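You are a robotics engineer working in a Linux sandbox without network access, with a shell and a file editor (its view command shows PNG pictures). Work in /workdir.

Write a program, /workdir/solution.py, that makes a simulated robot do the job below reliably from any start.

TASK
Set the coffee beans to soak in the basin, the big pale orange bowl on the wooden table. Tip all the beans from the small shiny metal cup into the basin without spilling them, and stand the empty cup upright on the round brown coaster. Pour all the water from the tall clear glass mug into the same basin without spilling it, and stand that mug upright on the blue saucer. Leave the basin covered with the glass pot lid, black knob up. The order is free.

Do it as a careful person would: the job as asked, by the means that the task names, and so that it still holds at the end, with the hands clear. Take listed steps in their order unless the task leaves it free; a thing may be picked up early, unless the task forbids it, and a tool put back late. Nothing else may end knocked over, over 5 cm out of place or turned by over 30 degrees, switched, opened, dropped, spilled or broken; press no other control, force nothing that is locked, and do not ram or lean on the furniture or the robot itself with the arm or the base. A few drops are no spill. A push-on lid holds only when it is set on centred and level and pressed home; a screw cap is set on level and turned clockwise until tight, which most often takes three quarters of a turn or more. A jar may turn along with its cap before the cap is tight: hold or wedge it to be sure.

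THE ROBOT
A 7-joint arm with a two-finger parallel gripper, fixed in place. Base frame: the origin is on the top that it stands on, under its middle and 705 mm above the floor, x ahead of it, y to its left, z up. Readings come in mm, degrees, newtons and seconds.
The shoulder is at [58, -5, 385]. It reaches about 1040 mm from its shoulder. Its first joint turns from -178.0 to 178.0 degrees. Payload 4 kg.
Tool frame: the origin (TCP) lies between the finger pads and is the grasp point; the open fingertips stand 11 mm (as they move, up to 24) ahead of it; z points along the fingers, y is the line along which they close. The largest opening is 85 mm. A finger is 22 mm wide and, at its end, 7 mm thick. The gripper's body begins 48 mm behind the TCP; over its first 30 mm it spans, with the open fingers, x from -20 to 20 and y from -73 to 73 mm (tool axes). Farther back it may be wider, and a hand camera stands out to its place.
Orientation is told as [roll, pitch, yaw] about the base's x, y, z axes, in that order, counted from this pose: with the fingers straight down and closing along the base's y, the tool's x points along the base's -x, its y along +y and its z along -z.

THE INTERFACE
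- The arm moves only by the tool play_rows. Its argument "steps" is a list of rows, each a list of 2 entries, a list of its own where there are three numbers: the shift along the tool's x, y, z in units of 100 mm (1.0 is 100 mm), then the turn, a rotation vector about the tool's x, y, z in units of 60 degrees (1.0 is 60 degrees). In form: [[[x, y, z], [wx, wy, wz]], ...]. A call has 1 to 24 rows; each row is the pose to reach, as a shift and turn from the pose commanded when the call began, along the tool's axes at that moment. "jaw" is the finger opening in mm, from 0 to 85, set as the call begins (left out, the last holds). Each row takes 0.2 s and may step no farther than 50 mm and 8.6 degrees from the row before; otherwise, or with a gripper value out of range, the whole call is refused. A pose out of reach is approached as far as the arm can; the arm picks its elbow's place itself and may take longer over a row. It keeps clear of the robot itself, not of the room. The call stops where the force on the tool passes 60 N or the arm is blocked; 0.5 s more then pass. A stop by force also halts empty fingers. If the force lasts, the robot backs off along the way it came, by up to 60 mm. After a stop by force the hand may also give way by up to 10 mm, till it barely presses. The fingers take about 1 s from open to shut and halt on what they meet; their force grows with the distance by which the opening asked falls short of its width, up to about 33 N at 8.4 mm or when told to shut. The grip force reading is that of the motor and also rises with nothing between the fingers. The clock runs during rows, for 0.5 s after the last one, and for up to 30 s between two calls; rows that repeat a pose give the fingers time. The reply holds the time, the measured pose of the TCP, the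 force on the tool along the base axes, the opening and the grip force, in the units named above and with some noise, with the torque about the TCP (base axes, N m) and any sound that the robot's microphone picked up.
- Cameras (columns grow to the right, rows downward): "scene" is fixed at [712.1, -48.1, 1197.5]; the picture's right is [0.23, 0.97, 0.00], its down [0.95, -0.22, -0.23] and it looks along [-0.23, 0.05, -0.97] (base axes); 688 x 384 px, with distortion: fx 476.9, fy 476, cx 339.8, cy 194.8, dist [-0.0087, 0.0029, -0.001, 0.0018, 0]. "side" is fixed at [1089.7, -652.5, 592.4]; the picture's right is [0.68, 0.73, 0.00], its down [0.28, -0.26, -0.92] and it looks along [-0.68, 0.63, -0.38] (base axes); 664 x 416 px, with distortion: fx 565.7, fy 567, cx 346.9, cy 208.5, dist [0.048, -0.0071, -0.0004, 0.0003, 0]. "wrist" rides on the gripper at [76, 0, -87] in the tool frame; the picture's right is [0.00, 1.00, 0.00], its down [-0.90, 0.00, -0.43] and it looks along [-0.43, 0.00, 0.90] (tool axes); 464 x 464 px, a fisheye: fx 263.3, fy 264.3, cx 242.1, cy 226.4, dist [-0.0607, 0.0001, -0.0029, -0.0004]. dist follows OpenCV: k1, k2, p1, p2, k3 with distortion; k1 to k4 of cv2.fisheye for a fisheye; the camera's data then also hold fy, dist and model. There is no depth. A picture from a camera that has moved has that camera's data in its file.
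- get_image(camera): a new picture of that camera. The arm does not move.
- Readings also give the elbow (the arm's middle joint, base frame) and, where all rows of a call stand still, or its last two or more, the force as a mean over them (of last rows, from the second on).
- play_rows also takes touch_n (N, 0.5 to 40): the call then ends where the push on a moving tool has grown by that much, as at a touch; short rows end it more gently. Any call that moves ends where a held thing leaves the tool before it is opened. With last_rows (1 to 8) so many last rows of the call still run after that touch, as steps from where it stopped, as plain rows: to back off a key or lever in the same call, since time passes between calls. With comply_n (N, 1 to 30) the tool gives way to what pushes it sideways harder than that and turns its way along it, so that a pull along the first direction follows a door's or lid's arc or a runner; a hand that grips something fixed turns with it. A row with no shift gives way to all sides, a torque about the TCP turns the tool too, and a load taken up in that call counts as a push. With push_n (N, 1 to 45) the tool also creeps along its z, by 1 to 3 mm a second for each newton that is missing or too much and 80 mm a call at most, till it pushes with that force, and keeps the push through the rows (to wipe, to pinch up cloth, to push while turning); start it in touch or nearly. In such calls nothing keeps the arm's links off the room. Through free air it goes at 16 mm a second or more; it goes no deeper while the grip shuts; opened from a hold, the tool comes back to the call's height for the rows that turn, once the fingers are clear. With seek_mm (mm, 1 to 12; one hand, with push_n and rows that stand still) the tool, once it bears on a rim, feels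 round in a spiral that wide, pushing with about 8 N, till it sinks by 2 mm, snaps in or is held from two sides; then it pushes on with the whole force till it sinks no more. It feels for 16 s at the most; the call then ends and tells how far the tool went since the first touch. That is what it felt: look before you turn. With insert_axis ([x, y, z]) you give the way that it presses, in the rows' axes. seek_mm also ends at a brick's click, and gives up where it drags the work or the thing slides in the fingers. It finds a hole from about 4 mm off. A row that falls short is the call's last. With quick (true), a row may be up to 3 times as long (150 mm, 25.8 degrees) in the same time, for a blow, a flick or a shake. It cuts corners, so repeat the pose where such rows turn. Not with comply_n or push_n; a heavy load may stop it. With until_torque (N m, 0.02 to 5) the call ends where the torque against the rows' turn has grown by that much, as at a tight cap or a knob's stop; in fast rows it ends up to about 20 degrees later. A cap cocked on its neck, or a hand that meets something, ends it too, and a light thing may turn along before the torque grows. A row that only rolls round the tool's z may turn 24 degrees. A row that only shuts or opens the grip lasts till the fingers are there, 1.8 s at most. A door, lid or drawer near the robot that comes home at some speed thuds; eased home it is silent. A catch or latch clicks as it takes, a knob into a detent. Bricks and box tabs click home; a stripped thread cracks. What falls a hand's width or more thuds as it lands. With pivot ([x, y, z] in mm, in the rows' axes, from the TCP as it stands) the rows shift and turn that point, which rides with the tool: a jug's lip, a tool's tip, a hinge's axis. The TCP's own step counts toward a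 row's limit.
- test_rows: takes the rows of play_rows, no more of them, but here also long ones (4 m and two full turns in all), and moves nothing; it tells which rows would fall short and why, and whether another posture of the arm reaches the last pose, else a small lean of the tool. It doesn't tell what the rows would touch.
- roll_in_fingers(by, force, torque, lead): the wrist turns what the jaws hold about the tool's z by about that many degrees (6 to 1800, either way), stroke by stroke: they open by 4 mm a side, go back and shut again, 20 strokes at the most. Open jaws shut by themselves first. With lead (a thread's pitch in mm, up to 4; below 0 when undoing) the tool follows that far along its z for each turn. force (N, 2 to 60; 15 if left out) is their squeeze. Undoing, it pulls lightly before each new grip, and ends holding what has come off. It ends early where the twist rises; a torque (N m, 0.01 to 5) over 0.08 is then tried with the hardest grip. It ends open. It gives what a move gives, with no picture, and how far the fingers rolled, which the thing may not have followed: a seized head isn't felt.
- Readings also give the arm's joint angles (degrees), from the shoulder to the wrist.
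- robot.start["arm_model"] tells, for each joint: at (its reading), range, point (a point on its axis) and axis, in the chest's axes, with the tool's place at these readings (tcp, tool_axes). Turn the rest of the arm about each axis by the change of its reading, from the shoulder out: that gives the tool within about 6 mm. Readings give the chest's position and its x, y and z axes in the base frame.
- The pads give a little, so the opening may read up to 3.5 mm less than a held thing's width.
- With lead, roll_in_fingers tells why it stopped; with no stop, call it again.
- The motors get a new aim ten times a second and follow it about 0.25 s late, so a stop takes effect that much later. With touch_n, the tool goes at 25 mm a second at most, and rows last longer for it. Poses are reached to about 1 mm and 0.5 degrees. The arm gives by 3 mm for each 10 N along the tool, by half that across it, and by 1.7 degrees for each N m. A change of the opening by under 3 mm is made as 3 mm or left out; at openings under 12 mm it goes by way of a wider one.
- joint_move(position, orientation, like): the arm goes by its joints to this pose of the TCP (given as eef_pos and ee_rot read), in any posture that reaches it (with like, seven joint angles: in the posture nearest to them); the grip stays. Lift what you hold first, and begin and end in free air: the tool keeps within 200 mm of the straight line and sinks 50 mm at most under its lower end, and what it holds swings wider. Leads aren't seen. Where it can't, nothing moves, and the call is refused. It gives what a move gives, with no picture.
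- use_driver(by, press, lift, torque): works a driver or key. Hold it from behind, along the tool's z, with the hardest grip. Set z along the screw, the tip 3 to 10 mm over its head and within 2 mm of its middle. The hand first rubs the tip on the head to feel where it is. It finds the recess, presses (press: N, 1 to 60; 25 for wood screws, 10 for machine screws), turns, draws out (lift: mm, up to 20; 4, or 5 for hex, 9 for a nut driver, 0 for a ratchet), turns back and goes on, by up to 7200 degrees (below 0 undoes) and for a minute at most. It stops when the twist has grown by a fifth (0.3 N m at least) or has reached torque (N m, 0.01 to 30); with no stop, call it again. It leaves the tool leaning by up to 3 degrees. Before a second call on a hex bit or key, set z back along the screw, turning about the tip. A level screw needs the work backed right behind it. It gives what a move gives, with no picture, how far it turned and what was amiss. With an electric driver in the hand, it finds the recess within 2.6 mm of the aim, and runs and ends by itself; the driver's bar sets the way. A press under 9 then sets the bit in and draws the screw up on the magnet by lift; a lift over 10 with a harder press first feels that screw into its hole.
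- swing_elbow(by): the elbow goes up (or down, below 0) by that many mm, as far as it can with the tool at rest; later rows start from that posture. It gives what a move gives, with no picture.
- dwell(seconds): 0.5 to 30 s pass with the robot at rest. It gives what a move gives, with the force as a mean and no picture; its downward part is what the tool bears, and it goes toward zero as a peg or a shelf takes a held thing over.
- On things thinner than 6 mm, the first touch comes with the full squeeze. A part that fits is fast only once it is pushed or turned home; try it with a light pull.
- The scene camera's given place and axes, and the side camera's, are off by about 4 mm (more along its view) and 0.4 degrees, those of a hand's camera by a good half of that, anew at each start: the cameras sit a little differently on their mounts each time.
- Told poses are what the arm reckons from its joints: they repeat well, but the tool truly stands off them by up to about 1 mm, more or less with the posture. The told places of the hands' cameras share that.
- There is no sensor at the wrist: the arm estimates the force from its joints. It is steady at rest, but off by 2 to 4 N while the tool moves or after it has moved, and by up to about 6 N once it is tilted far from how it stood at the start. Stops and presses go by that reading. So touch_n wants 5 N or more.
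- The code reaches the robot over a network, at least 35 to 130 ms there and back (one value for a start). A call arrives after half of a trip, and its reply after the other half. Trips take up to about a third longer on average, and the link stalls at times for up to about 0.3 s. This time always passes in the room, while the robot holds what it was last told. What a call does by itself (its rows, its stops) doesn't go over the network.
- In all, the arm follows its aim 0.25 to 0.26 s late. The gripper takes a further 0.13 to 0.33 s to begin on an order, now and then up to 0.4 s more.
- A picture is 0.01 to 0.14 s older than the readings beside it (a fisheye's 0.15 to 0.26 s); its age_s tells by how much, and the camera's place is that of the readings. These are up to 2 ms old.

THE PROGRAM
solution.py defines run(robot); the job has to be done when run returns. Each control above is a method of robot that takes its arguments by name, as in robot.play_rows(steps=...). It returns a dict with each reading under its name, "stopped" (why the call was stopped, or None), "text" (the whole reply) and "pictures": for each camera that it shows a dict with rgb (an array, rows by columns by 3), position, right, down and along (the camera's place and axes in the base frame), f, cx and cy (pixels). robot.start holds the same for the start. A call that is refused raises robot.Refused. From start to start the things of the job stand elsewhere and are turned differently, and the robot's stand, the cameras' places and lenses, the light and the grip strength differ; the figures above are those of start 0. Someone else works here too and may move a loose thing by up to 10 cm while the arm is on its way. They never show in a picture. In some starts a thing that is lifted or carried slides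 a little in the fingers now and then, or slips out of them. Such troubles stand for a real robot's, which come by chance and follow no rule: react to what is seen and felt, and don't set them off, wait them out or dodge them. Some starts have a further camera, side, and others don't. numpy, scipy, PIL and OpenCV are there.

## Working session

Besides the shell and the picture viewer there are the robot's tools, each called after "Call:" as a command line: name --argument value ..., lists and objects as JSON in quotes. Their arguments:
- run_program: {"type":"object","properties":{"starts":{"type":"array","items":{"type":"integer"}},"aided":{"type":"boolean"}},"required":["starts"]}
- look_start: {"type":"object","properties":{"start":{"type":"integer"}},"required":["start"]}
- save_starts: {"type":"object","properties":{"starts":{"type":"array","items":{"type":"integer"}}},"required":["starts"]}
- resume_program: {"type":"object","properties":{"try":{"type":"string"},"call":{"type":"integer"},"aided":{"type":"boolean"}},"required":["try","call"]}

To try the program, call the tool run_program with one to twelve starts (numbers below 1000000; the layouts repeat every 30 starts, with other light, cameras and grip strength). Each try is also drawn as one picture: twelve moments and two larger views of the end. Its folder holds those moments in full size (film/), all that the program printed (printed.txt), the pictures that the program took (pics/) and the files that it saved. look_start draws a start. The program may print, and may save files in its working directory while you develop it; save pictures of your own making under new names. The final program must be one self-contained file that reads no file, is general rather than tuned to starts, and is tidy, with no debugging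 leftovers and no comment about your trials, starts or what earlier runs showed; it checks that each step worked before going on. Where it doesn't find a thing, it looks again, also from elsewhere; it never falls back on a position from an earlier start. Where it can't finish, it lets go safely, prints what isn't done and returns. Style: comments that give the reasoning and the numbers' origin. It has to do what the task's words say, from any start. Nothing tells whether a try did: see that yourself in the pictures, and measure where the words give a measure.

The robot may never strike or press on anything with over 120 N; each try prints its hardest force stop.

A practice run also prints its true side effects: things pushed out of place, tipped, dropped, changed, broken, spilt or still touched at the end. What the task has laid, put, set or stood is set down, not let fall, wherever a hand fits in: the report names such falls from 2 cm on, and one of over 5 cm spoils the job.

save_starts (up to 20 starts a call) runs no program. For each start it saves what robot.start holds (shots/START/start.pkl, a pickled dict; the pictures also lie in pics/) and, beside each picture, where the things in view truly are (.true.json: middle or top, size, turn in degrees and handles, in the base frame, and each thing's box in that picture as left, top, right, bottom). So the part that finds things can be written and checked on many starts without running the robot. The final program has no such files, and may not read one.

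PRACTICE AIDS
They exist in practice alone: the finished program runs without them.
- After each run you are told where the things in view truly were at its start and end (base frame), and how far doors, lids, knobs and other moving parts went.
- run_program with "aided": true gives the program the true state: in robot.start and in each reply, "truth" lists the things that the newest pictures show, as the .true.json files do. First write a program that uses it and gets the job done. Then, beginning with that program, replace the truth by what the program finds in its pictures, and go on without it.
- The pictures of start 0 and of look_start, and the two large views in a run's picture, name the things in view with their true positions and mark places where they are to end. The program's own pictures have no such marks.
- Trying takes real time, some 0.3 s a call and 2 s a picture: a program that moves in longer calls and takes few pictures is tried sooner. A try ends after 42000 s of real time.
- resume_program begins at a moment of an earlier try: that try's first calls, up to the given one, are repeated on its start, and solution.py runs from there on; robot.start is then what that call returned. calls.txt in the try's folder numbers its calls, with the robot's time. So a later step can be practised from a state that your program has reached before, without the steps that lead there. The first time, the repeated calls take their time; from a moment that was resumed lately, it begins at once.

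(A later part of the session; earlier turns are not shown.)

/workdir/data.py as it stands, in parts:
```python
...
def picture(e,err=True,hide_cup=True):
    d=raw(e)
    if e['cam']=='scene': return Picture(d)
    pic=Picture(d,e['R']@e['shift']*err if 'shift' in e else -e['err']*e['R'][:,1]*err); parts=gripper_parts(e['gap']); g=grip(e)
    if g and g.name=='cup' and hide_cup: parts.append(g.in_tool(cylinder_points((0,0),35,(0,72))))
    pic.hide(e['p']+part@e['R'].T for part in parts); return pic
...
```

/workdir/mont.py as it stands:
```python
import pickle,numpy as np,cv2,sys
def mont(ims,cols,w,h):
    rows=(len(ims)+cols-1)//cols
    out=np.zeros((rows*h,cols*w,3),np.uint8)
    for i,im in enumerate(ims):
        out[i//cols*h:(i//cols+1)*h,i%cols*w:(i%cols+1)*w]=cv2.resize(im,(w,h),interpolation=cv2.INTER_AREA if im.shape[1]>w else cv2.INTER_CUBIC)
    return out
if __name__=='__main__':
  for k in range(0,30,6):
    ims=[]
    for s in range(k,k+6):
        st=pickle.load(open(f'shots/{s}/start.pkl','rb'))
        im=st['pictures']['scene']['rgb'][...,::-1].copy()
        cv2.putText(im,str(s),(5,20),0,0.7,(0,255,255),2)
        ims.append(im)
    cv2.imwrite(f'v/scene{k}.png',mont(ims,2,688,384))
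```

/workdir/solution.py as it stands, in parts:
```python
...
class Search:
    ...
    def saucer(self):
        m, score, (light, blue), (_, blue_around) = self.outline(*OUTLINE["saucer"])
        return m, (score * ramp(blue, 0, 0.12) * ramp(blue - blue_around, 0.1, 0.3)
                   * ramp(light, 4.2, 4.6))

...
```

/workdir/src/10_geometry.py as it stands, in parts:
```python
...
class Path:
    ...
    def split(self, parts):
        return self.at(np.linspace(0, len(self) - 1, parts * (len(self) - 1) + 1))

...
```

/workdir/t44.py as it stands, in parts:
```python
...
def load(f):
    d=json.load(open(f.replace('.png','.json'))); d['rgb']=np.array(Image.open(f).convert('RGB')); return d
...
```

Call:
run_program --starts '[540,541,542,543,544,545,546,547,548,549,550,551]'

```text
start 540: the program ran to its end; ended at 242 s after 105 calls; force stops 0; side effects: none; picture: runs/031_start540/film.png
truly, at the start (base frame, mm): cup of coffee beans middle [771.0, 96.0, 35.0], turned 61.0 degrees; popcorn bowl middle [554.0, -18.0, 43.0], turned -60.0 degrees; cork coaster middle [636.0, 383.0, 3.0], turned -62.0 degrees; glass mug middle [174.0, -263.0, 75.0], turned 176.0 degrees; saucer middle [386.0, -147.0, 8.0], turned 52.0 degrees; glass pot lid middle [354.0, 141.0, 28.0], turned -135.0 degrees
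truly, at the end (base frame, mm): cup of coffee beans middle [637.0, 385.0, 41.0], turned 121.0 degrees; popcorn bowl middle [554.0, -18.0, 43.0], turned -60.0 degrees; cork coaster middle [636.0, 383.0, 3.0], turned -62.0 degrees; glass mug middle [379.0, -166.0, 80.0], turned -116.0 degrees; saucer middle [386.0, -147.0, 8.0], turned 52.0 degrees; glass pot lid middle [554.0, -18.0, 114.0], turned -135.0 degrees
truly, parts that move: coffee mill drawer slides from 0 (shut) to 75 (open) mm: 0 at the start, 0 to 0 on the way, 0 at the end

start 541: the program ran to its end; ended at 338 s after 147 calls; force stops 0; side effects: none; picture: runs/031_start541/film.png
truly, at the start (base frame, mm): cup of coffee beans middle [455.0, 104.0, 35.0], turned -26.0 degrees; popcorn bowl middle [457.0, -252.0, 43.0], turned 131.0 degrees; cork coaster middle [398.0, -35.0, 3.0], turned -113.0 degrees; glass mug middle [485.0, -778.0, 75.0], turned 127.0 degrees; saucer middle [209.0, -682.0, 8.0], turned -140.0 degrees; glass pot lid middle [150.0, -300.0, 28.0], turned -90.0 degrees
truly, at the end (base frame, mm): cup of coffee beans middle [397.0, -34.0, 41.0], turned -51.0 degrees; popcorn bowl middle [457.0, -252.0, 43.0], turned 131.0 degrees; cork coaster middle [398.0, -35.0, 3.0], turned -114.0 degrees; glass mug middle [191.0, -688.0, 80.0], turned -167.0 degrees; saucer middle [209.0, -682.0, 8.0], turned -140.0 degrees; glass pot lid middle [457.0, -252.0, 114.0], turned -90.0 degrees
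truly, parts that move: coffee mill drawer slides from 0 (shut) to 75 (open) mm: 0 at the start, 0 to 0 on the way, 0 at the end
Setback: the fingers missed the lid.

start 542: the program ran to its end; ended at 255 s after 103 calls; force stops 0; side effects: none; picture: runs/031_start542/film.png
truly, at the start (base frame, mm): cup of coffee beans middle [305.0, 431.0, 35.0], turned -24.0 degrees; popcorn bowl middle [371.0, 251.0, 43.0], turned 38.0 degrees; cork coaster middle [29.0, 344.0, 3.0], turned -101.0 degrees; glass mug middle [542.0, 78.0, 75.0], turned 70.0 degrees; saucer middle [687.0, -129.0, 8.0], turned -6.0 degrees; glass pot lid middle [260.0, -230.0, 28.0], turned -98.0 degrees
truly, at the end (base frame, mm): cup of coffee beans middle [29.0, 345.0, 41.0], turned -25.0 degrees; popcorn bowl middle [371.0, 251.0, 43.0], turned 38.0 degrees; cork coaster middle [29.0, 344.0, 3.0], turned -101.0 degrees; glass mug middle [696.0, -115.0, 80.0], turned 43.0 degrees; saucer middle [687.0, -129.0, 8.0], turned -6.0 degrees; glass pot lid middle [371.0, 250.0, 114.0], turned -98.0 degrees
truly, parts that move: coffee mill drawer slides from 0 (shut) to 75 (open) mm: 0 at the start, 0 to 0 on the way, 0 at the end

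start 543: the program ran to its end; ended at 235 s after 102 calls; force stops 0; side effects: none; picture: runs/031_start543/film.png
truly, at the start (base frame, mm): cup of coffee beans middle [407.0, -69.0, 35.0], turned -138.0 degrees; popcorn bowl middle [468.0, -240.0, 43.0], turned -179.0 degrees; cork coaster middle [261.0, -139.0, 3.0], turned 161.0 degrees; glass mug middle [517.0, -743.0, 75.0], turned 19.0 degrees; saucer middle [227.0, -690.0, 8.0], turned -131.0 degrees; glass pot lid middle [150.0, -350.0, 28.0], turned -90.0 degrees
truly, at the end (base frame, mm): cup of coffee beans middle [260.0, -136.0, 41.0], turned -155.0 degrees; popcorn bowl middle [468.0, -240.0, 43.0], turned -179.0 degrees; cork coaster middle [261.0, -139.0, 3.0], turned 161.0 degrees; glass mug middle [243.0, -703.0, 80.0], turned -39.0 degrees; saucer middle [227.0, -690.0, 8.0], turned -131.0 degrees; glass pot lid middle [468.0, -238.0, 114.0], turned -90.0 degrees

start 544: the program ran to its end; ended at 251 s after 104 calls; force stops 0; side effects: none; picture: runs/031_start544/film.png
truly, at the start (base frame, mm): cup of coffee beans middle [269.0, 522.0, 35.0], turned -172.0 degrees; popcorn bowl middle [446.0, 376.0, 43.0], turned -176.0 degrees; cork coaster middle [187.0, 770.0, 3.0], turned -174.0 degrees; glass mug middle [424.0, -79.0, 75.0], turned 25.0 degrees; saucer middle [454.0, 125.0, 8.0], turned -40.0 degrees; glass pot lid middle [150.0, 350.0, 28.0], turned -90.0 degrees
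truly, at the end (base frame, mm): cup of coffee beans middle [188.0, 765.0, 41.0], turned -89.0 degrees; popcorn bowl middle [446.0, 376.0, 43.0], turned -176.0 degrees; cork coaster middle [187.0, 770.0, 3.0], turned -174.0 degrees; glass mug middle [473.0, 140.0, 80.0], turned 24.0 degrees; saucer middle [454.0, 125.0, 8.0], turned -40.0 degrees; glass pot lid middle [447.0, 377.0, 114.0], turned -90.0 degrees
truly, parts that move: coffee mill drawer slides from 0 (shut) to 75 (open) mm: 0 at the start, 0 to 0 on the way, 0 at the end; coffee mill crank turns from 0 (shut) to 360 (open) degrees: 0 at the start, 0 to 0 on the way, 0 at the end

start 545: the program ran to its end; ended at 280 s after 110 calls; force stops 0; side effects: none; picture: runs/031_start545/film.png
truly, at the start (base frame, mm): cup of coffee beans middle [207.0, 189.0, 35.0], turned -136.0 degrees; popcorn bowl middle [631.0, 3.0, 43.0], turned 47.0 degrees; cork coaster middle [252.0, 387.0, 3.0], turned -60.0 degrees; glass mug middle [860.0, -131.0, 75.0], turned -163.0 degrees; saucer middle [547.0, -462.0, 8.0], turned 40.0 degrees; glass pot lid middle [354.0, -141.0, 28.0], turned -45.0 degrees
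truly, at the end (base frame, mm): cup of coffee beans middle [251.0, 387.0, 41.0], turned 175.0 degrees; popcorn bowl middle [631.0, 3.0, 43.0], turned 47.0 degrees; cork coaster middle [252.0, 387.0, 3.0], turned -60.0 degrees; glass mug middle [539.0, -485.0, 80.0], turned -127.0 degrees; saucer middle [547.0, -462.0, 8.0], turned 40.0 degrees; glass pot lid middle [630.0, 3.0, 114.0], turned -60.0 degrees
truly, parts that move: coffee mill drawer slides from 0 (shut) to 75 (open) mm: 0 at the start, 0 to 0 on the way, 0 at the end

start 546: the program ran to its end; ended at 234 s after 98 calls; force stops 0; side effects: none; picture: runs/031_start546/film.png
truly, at the start (base frame, mm): cup of coffee beans middle [409.0, -171.0, 35.0], turned 170.0 degrees; popcorn bowl middle [436.0, -414.0, 43.0], turned 169.0 degrees; cork coaster middle [471.0, 7.0, 3.0], turned 3.0 degrees; glass mug middle [361.0, -756.0, 75.0], turned -12.0 degrees; saucer middle [116.0, -570.0, 8.0], turned 92.0 degrees; glass pot lid middle [150.0, -350.0, 28.0], turned -90.0 degrees
truly, at the end (base frame, mm): cup of coffee beans middle [471.0, 7.0, 41.0], turned -159.0 degrees; popcorn bowl middle [436.0, -414.0, 43.0], turned 169.0 degrees; cork coaster middle [471.0, 7.0, 3.0], turned 3.0 degrees; glass mug middle [111.0, -589.0, 80.0], turned -94.0 degrees; saucer middle [116.0, -570.0, 8.0], turned 92.0 degrees; glass pot lid middle [435.0, -414.0, 114.0], turned -90.0 degrees

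start 547: the program ran to its end; ended at 305 s after 123 calls; force stops 0; side effects: none; picture: runs/031_start547/film.png
truly, at the start (base frame, mm): cup of coffee beans middle [367.0, 84.0, 35.0], turned -140.0 degrees; popcorn bowl middle [479.0, -384.0, 43.0], turned 175.0 degrees; cork coaster middle [328.0, -97.0, 3.0], turned -63.0 degrees; glass mug middle [384.0, -723.0, 75.0], turned 88.0 degrees; saucer middle [187.0, -662.0, 8.0], turned -65.0 degrees; glass pot lid middle [150.0, -350.0, 28.0], turned -90.0 degrees
truly, at the end (base frame, mm): cup of coffee beans middle [328.0, -93.0, 41.0], turned 179.0 degrees; popcorn bowl middle [479.0, -384.0, 43.0], turned 174.0 degrees; cork coaster middle [328.0, -97.0, 3.0], turned -63.0 degrees; glass mug middle [203.0, -678.0, 80.0], turned -39.0 degrees; saucer middle [187.0, -662.0, 8.0], turned -65.0 degrees; glass pot lid middle [481.0, -385.0, 114.0], turned -90.0 degrees
truly, parts that move: coffee mill drawer slides from 0 (shut) to 75 (open) mm: 0 at the start, 0 to 0 on the way, 0 at the end; coffee mill crank turns from 0 (shut) to 360 (open) degrees: 0 at the start, 0 to 0 on the way, 0 at the end
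Setback: the mug has slid in the fingers.

start 548: the program ran to its end; ended at 248 s after 101 calls; force stops 0; side effects: none; picture: runs/031_start548/film.png
truly, at the start (base frame, mm): cup of coffee beans middle [384.0, 344.0, 35.0], turned -168.0 degrees; popcorn bowl middle [554.0, -1.0, 43.0], turned 138.0 degrees; cork coaster middle [250.0, 216.0, 3.0], turned -87.0 degrees; glass mug middle [838.0, -134.0, 75.0], turned -136.0 degrees; saucer middle [603.0, -405.0, 8.0], turned -153.0 degrees; glass pot lid middle [354.0, -141.0, 28.0], turned -45.0 degrees
truly, at the end (base frame, mm): cup of coffee beans middle [244.0, 214.0, 41.0], turned -88.0 degrees; popcorn bowl middle [554.0, -1.0, 43.0], turned 138.0 degrees; cork coaster middle [250.0, 216.0, 3.0], turned -87.0 degrees; glass mug middle [586.0, -415.0, 80.0], turned -152.0 degrees; saucer middle [603.0, -405.0, 8.0], turned -153.0 degrees; glass pot lid middle [555.0, -2.0, 114.0], turned -48.0 degrees

start 549: the program ran to its end; ended at 291 s after 116 calls; force stops 0; side effects: none; picture: runs/031_start549/film.png
truly, at the start (base frame, mm): cup of coffee beans middle [463.0, 28.0, 35.0], turned -31.0 degrees; popcorn bowl middle [388.0, -386.0, 43.0], turned -76.0 degrees; cork coaster middle [285.0, 80.0, 3.0], turned -160.0 degrees; glass mug middle [405.0, -663.0, 75.0], turned -32.0 degrees; saucer middle [67.0, -637.0, 8.0], turned 64.0 degrees; glass pot lid middle [150.0, -350.0, 28.0], turned -90.0 degrees
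truly, at the end (base frame, mm): cup of coffee beans middle [283.0, 80.0, 41.0], turned 45.0 degrees; popcorn bowl middle [388.0, -386.0, 43.0], turned -76.0 degrees; cork coaster middle [285.0, 80.0, 3.0], turned -160.0 degrees; glass mug middle [51.0, -651.0, 80.0], turned -135.0 degrees; saucer middle [67.0, -637.0, 8.0], turned 64.0 degrees; glass pot lid middle [389.0, -387.0, 114.0], turned -90.0 degrees
truly, parts that move: coffee mill drawer slides from 0 (shut) to 75 (open) mm: 0 at the start, 0 to 0 on the way, 0 at the end; coffee mill crank turns from 0 (shut) to 360 (open) degrees: 0 at the start, 0 to 0 on the way, 0 at the end
Setback: the lid has been moved.

start 550: the program ran to its end; ended at 255 s after 101 calls; force stops 0; side effects: none; picture: runs/031_start550/film.png
truly, at the start (base frame, mm): cup of coffee beans middle [445.0, 185.0, 35.0], turned 89.0 degrees; popcorn bowl middle [591.0, 62.0, 43.0], turned 39.0 degrees; cork coaster middle [187.0, 219.0, 3.0], turned 60.0 degrees; glass mug middle [818.0, -100.0, 75.0], turned -71.0 degrees; saucer middle [520.0, -297.0, 8.0], turned -180.0 degrees; glass pot lid middle [354.0, -141.0, 28.0], turned -45.0 degrees
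truly, at the end (base frame, mm): cup of coffee beans middle [184.0, 220.0, 41.0], turned 5.0 degrees; popcorn bowl middle [591.0, 62.0, 43.0], turned 39.0 degrees; cork coaster middle [187.0, 219.0, 3.0], turned 60.0 degrees; glass mug middle [521.0, -313.0, 80.0], turned -90.0 degrees; saucer middle [520.0, -297.0, 8.0], turned -180.0 degrees; glass pot lid middle [592.0, 64.0, 114.0], turned -45.0 degrees
truly, parts that move: coffee mill drawer slides from 0 (shut) to 75 (open) mm: 0 at the start, 0 to 0 on the way, 0 at the end

start 551: the program ran to its end; ended at 261 s after 102 calls; force stops 0; side effects: none; picture: runs/031_start551/film.png
truly, at the start (base frame, mm): cup of coffee beans middle [503.0, 241.0, 35.0], turned 114.0 degrees; popcorn bowl middle [615.0, -45.0, 43.0], turned 46.0 degrees; cork coaster middle [187.0, 209.0, 3.0], turned 1.0 degrees; glass mug middle [811.0, -92.0, 75.0], turned 75.0 degrees; saucer middle [624.0, -468.0, 8.0], turned -99.0 degrees; glass pot lid middle [354.0, -141.0, 28.0], turned -45.0 degrees
truly, at the end (base frame, mm): cup of coffee beans middle [186.0, 207.0, 41.0], turned -154.0 degrees; popcorn bowl middle [615.0, -45.0, 43.0], turned 46.0 degrees; cork coaster middle [187.0, 209.0, 3.0], turned 1.0 degrees; glass mug middle [633.0, -491.0, 80.0], turned -64.0 degrees; saucer middle [624.0, -468.0, 8.0], turned -99.0 degrees; glass pot lid middle [615.0, -43.0, 114.0], turned -75.0 degrees
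truly, parts that move: coffee mill drawer slides from 0 (shut) to 75 (open) mm: 0 at the start, 0 to 0 on the way, 0 at the end
```

```bash
cd /workdir && cat > t45.py <<'E'
"""Per try: the wrist views of the set-down cup, mug and lid, and the last scene picture."""
import sys, glob, json, cv2, numpy as np
from PIL import Image
rows=[]
for d in sorted(glob.glob('runs/%s_start*'%sys.argv[1]))[int(sys.argv[2]):int(sys.argv[3])]:
    s=np.array(Image.open(sorted(glob.glob(d+'/pics/*_scene.png'))[-1]).convert('RGB'))
    s=cv2.resize(s,(688,384)); cv2.putText(s,d.split('start')[1],(4,20),0,0.7,(0,255,0),2); rows.append(s)
while len(rows)%2: rows.append(np.zeros_like(rows[0]))
Image.fromarray(np.vstack([np.hstack(rows[i:i+2]) for i in range(0,len(rows),2)])).save(sys.argv[4])
E
cat t16.py | head -30; python3 t16.py 031 0 6 && cp v/t.png v/a.png; python3 t16.py 031 6 12 && cp v/t.png v/b.png; python3 t40.py 031 | cut -c1-60
```

```text
import sys,glob,json,re
exec(open('solution.py').read())
from mont import mont
batch=sys.argv[1]; ims=[]
for d in sorted(glob.glob(f'runs/{batch}_*'))[int(sys.argv[2]):int(sys.argv[3])]:
    fs=sorted(glob.glob(d+'/pics/*wrist.png')); L=[json.load(open(f[:-4]+'.json')) for f in fs]
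    down=[i for i,l in enumerate(L) if l['along'][2]<-.9 and i>0]
    def last(z,tol): 
        c=[i for i in down if abs(L[i]['position'][2]-z)<tol]; return fs[c[-1]] if c else fs[0]
    for f in (last(256,4),last(322,5),last(432,3)):
        im=cv2.imread(f); im=im[30:330,90:390] if f==last(432,3) else im[70:370,90:390]; im=np.ascontiguousarray(im); cv2.putText(im,d.split('start')[1]+' '+f.split('/')[-1][:3],(3,14),0,.5,(0,255,255),1); ims.append(im)
cv2.imwrite('v/t.png',mont(ims,6,300,300))
runs/031_start540 7 [(446, 292)]
runs/031_start541 8 [(84, 44), (88, 56), (321, 140), (329, 1
runs/031_start542 6 [(386, 282)]
runs/031_start543 6 []
runs/031_start544 5 [(331, 48), (326, 48)]
runs/031_start545 5 [(294, 245), (330, 256), (333, 263), (29
runs/031_start546 5 []
runs/031_start547 6 [(423, 190), (368, 305), (368, 310), (36
runs/031_start548 5 []
runs/031_start549 8 []
runs/031_start550 5 [(399, 225), (392, 235)]
runs/031_start551 5 [(470, 80), (172, 261)]
```

View /workdir/v/a.png

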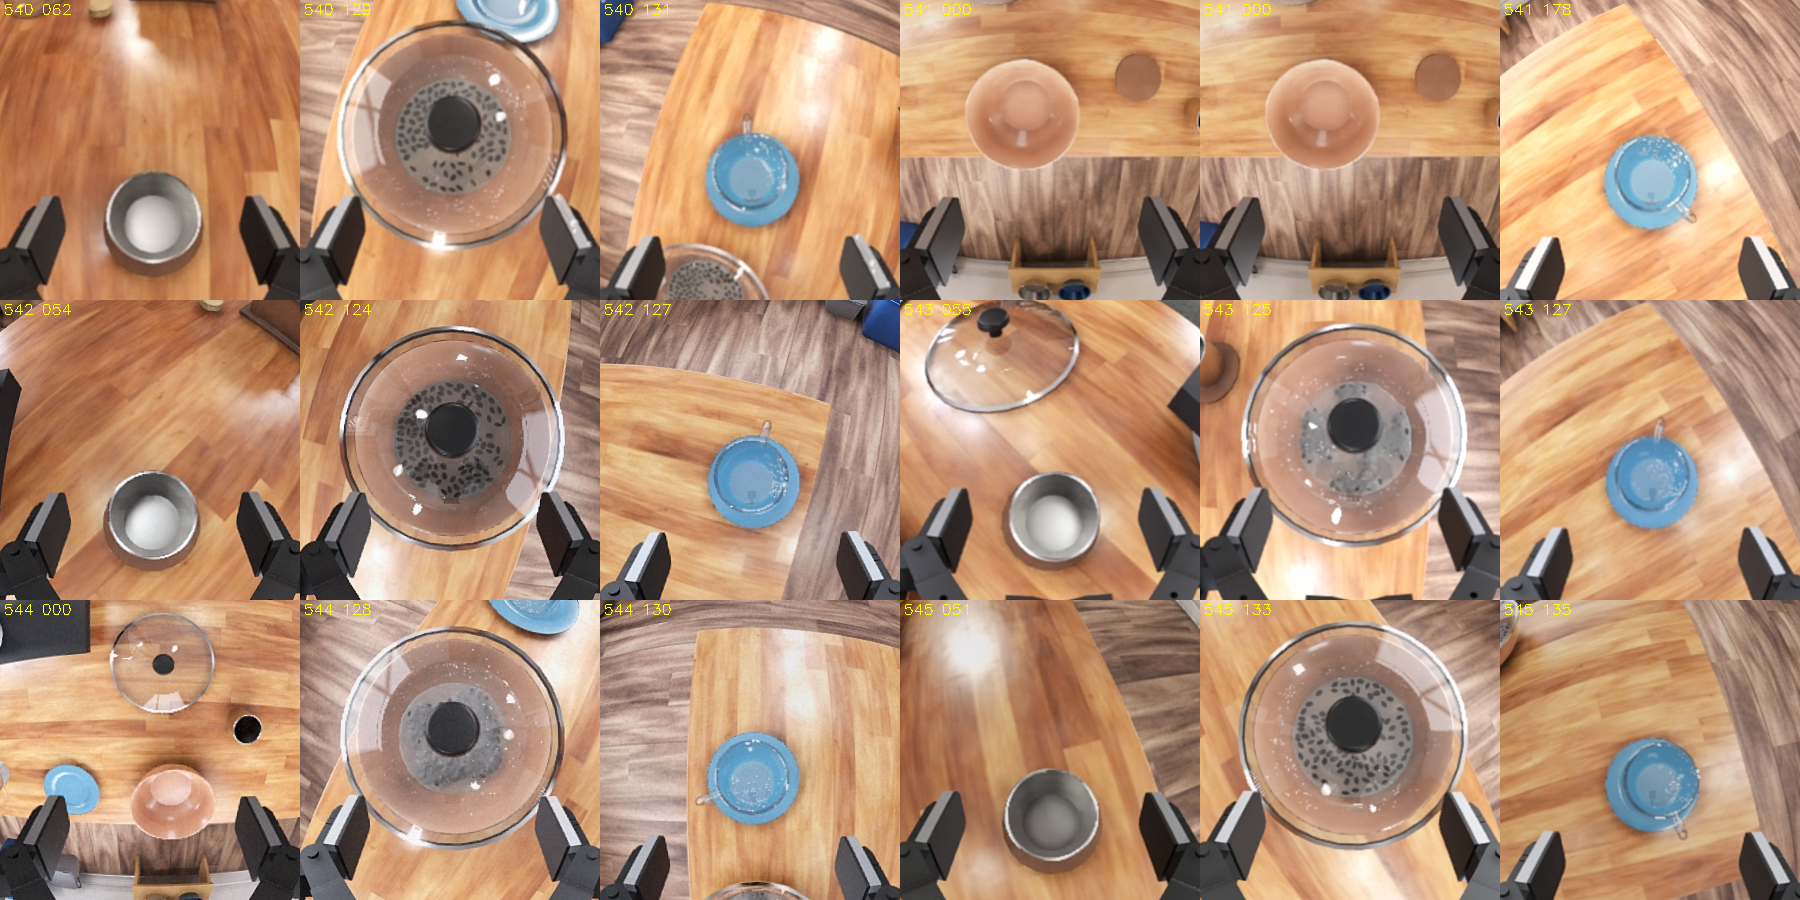

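View /workdir/v/b.png

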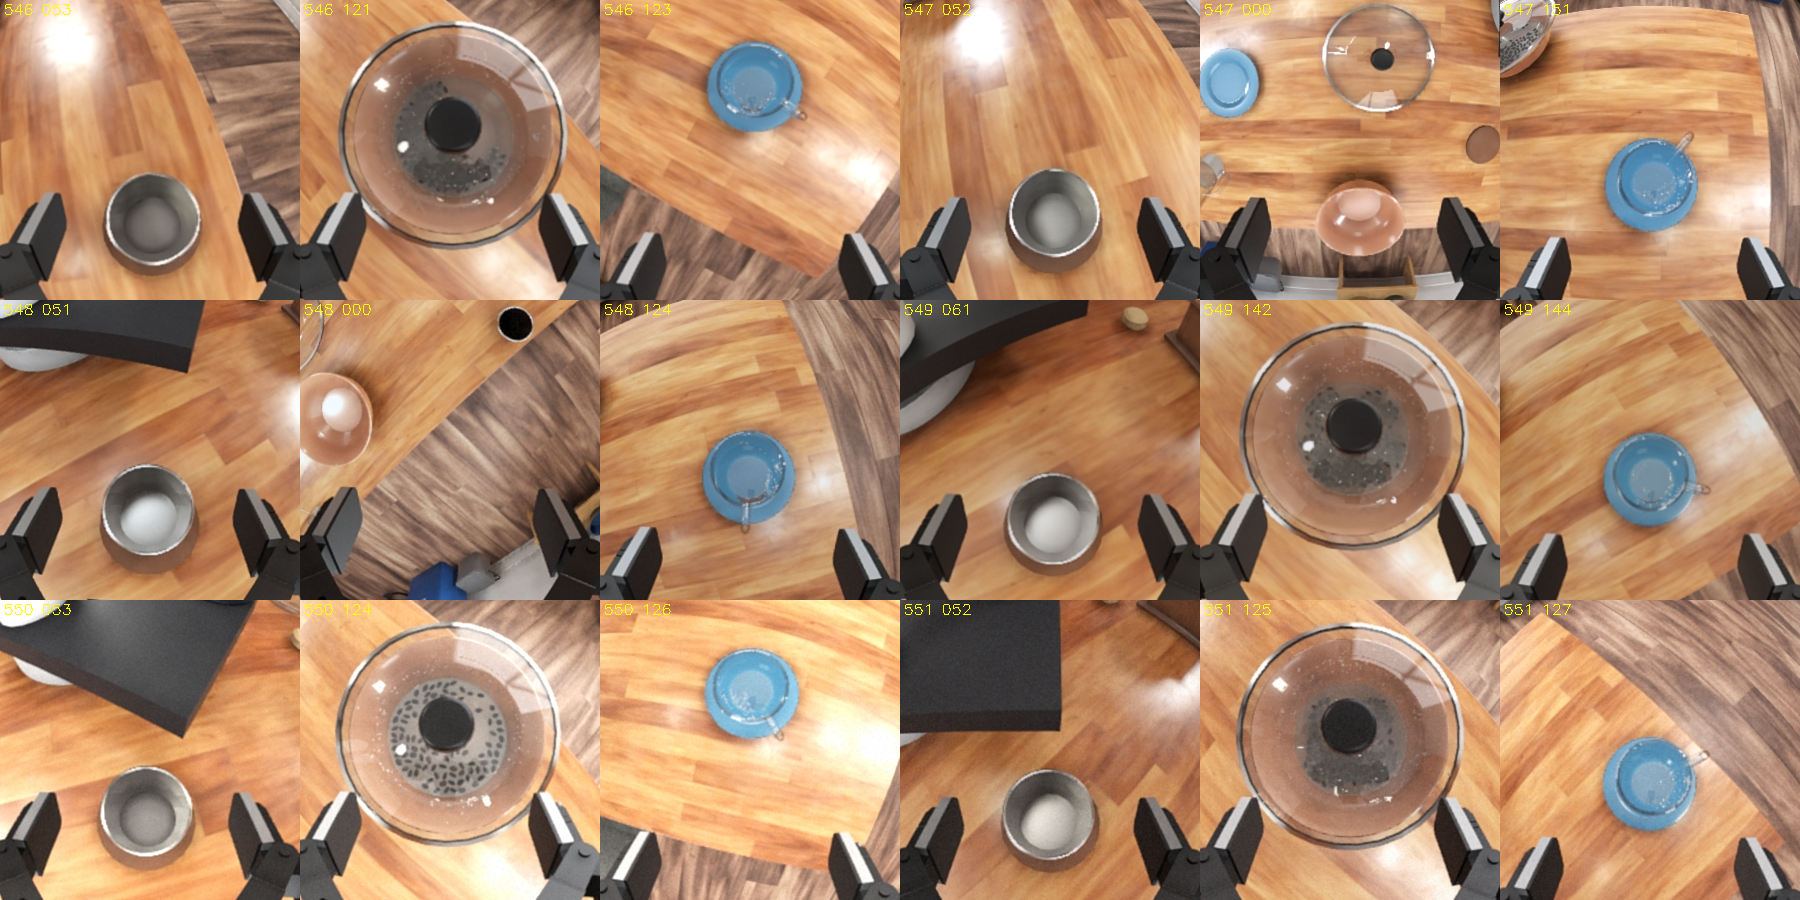

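View /workdir/v/specks.png

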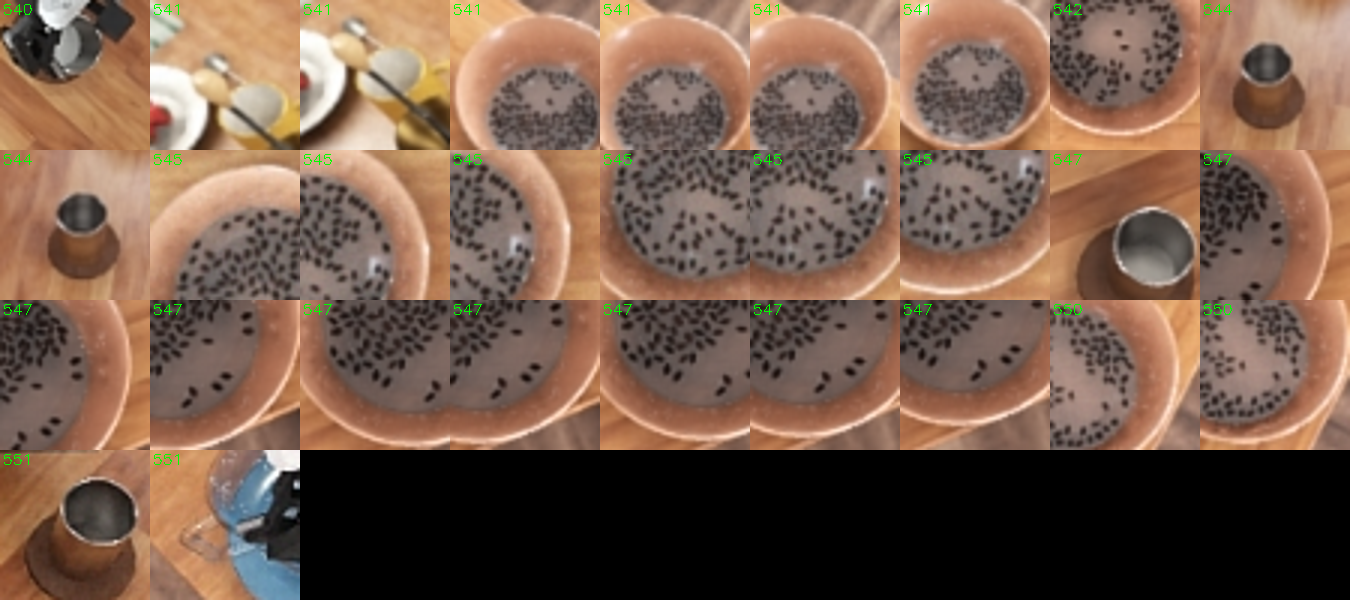

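```bash
cd /workdir && sed -i 's/last(256,4),last(322,5)/last(256,9),last(322,12)/' t16.py && python3 - <<'E'
import glob,json,cv2,numpy as np
def pick(d,z,tol):
    fs=sorted(glob.glob(d+'/pics/*wrist.png'))[1:]
    c=[f for f in fs if (l:=json.load(open(f[:-4]+'.json')))['along'][2]<-.9 and abs(l['position'][2]-z)<tol]
    return c[-1]
fs=[pick('runs/031_start541',256,12),pick('runs/031_start541',322,12),pick('runs/031_start544',256,12),pick('runs/031_start547',322,12),pick('runs/031_start548',322,12)]
w=sorted(glob.glob('runs/031_start541/pics/*wrist.png'))
fs+=w[-12:-5]
ims=[]
for f in fs:
    im=np.ascontiguousarray(cv2.imread(f)[60:400,70:410]); cv2.putText(im,f.split('start')[1][:3]+' '+f[-13:-10],(3,14),0,.5,(0,255,255),1); ims.append(im)
cv2.imwrite('v/t.png',np.vstack([np.hstack(ims[i:i+4]) for i in (0,4,8)]))
E
tail -42 runs/031_start541/calls.txt | tr '\n' ';'
```

```text
106 267.0 s play_rows;107 267.0 s get_image;108 270.0 s play_rows;109 270.0 s get_image;110 270.1 s get_image;111 277.1 s joint_move;112 280.6 s joint_move;113 284.0 s joint_move;114 284.0 s get_image;115 285.3 s play_rows;116 285.3 s get_image;117 289.5 s play_rows;118 292.7 s play_rows;119 295.8 s play_rows;120 298.0 s play_rows;121 300.1 s play_rows;122 300.1 s get_image;123 301.9 s joint_move;124 302.0 s get_image;125 303.6 s joint_move;126 303.6 s get_image;127 307.2 s joint_move;128 307.3 s get_image;129 308.5 s play_rows;130 308.6 s get_image;131 312.8 s play_rows;132 315.5 s play_rows;133 319.7 s play_rows;134 319.7 s get_image;135 319.8 s test_rows;136 322.1 s play_rows;137 322.2 s get_image;138 323.4 s play_rows;139 323.5 s get_image;140 327.1 s play_rows;141 330.0 s play_rows;142 332.3 s play_rows;143 333.4 s play_rows;144 333.5 s get_image;145 338.3 s joint_move;146 338.3 s get_image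;147 338.4 s get_image;
```

View /workdir/v/t.png

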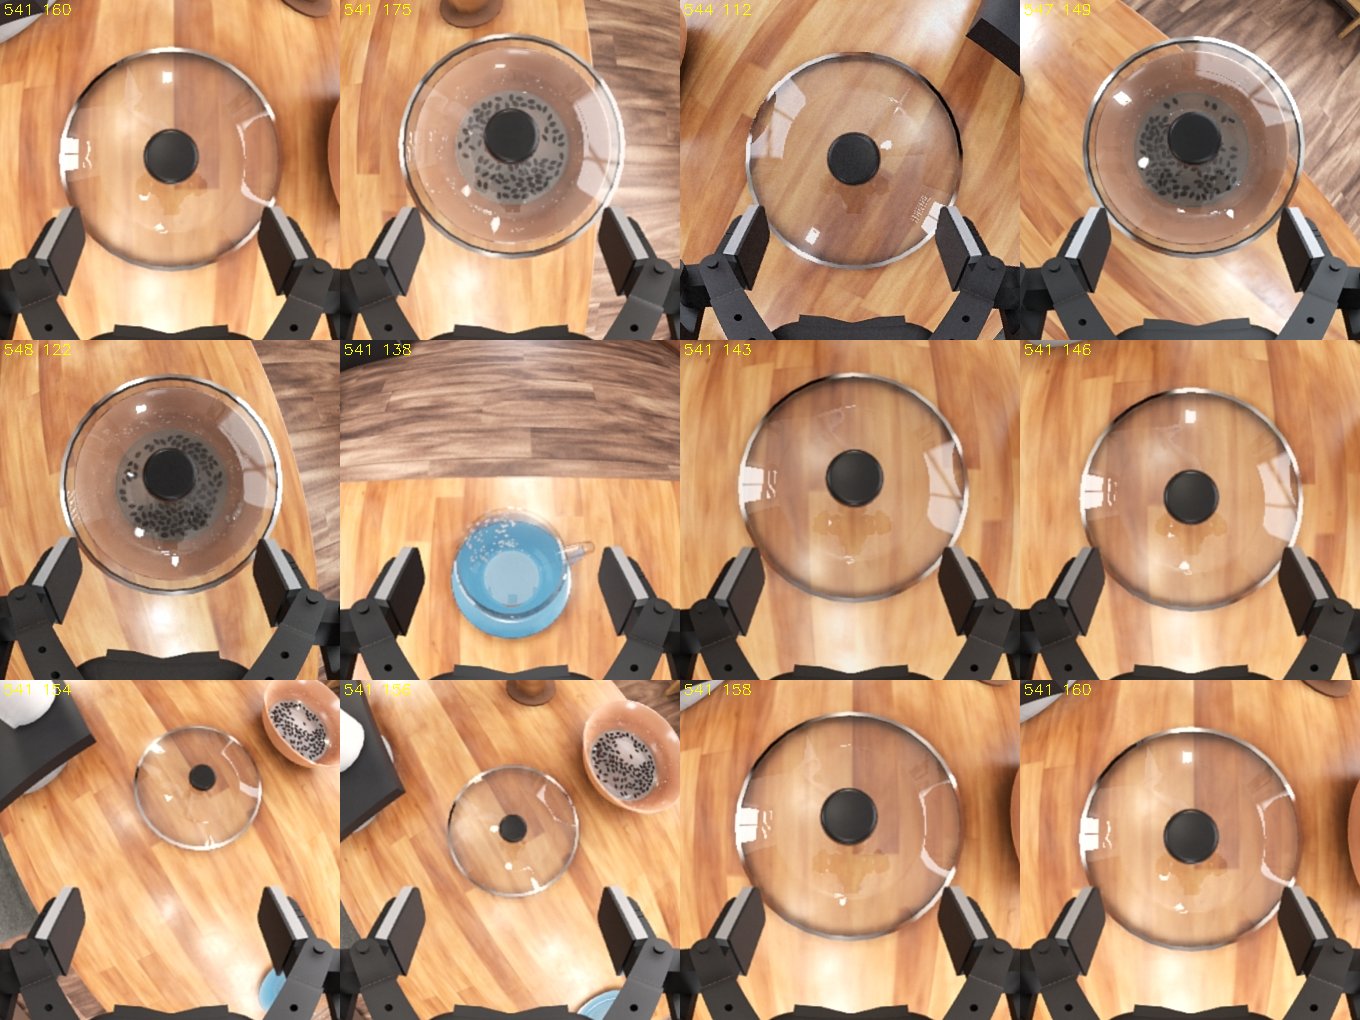

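```bash
cd /workdir && cat > t16.py <<'E'
"""Per try: wrist views of the set-down cup, the lid on the basin and the mug on the saucer."""
import sys,glob,json,cv2,numpy as np
from mont import mont
batch=sys.argv[1]; ims=[]
for d in sorted(glob.glob(f'runs/{batch}_*'))[int(sys.argv[2]):int(sys.argv[3])]:
    fs=sorted(glob.glob(d+'/pics/*wrist.png')); L=[json.load(open(f[:-4]+'.json')) for f in fs]
    def last(z,tol,dip):
        c=[i for i,l in enumerate(L) if i>0 and l['along'][2]<-.9 and abs(l['position'][2]-z)<tol and dip(l)]
        return fs[c[-1]] if c else fs[0]
    flat=lambda l: l['down'][2]<-.2; any_=lambda l: True   # the cup is seen at a dip of 45 degrees
    for k,f in enumerate((last(256,14,flat),last(322,12,any_),last(432,3,any_))):
        im=cv2.imread(f); im=np.ascontiguousarray(im[30:330,90:390] if k==2 else im[70:370,90:390]); cv2.putText(im,d.split('start')[1]+' '+f.split('/')[-1][:3],(3,14),0,.5,(0,255,255),1); ims.append(im)
cv2.imwrite('v/t.png',mont(ims,6,300,300))
E
python3 t16.py 031 1 2 && cp v/t.png v/a.png && python3 t16.py 031 4 5 && python3 -c "
import cv2,numpy as np
cv2.imwrite('v/t.png',np.hstack([cv2.imread('v/a.png')[:,:300],cv2.imread('v/t.png')[:,:300]]))"; cmp solution.py old/solution_031.py && echo clean
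```

```text
clean
```

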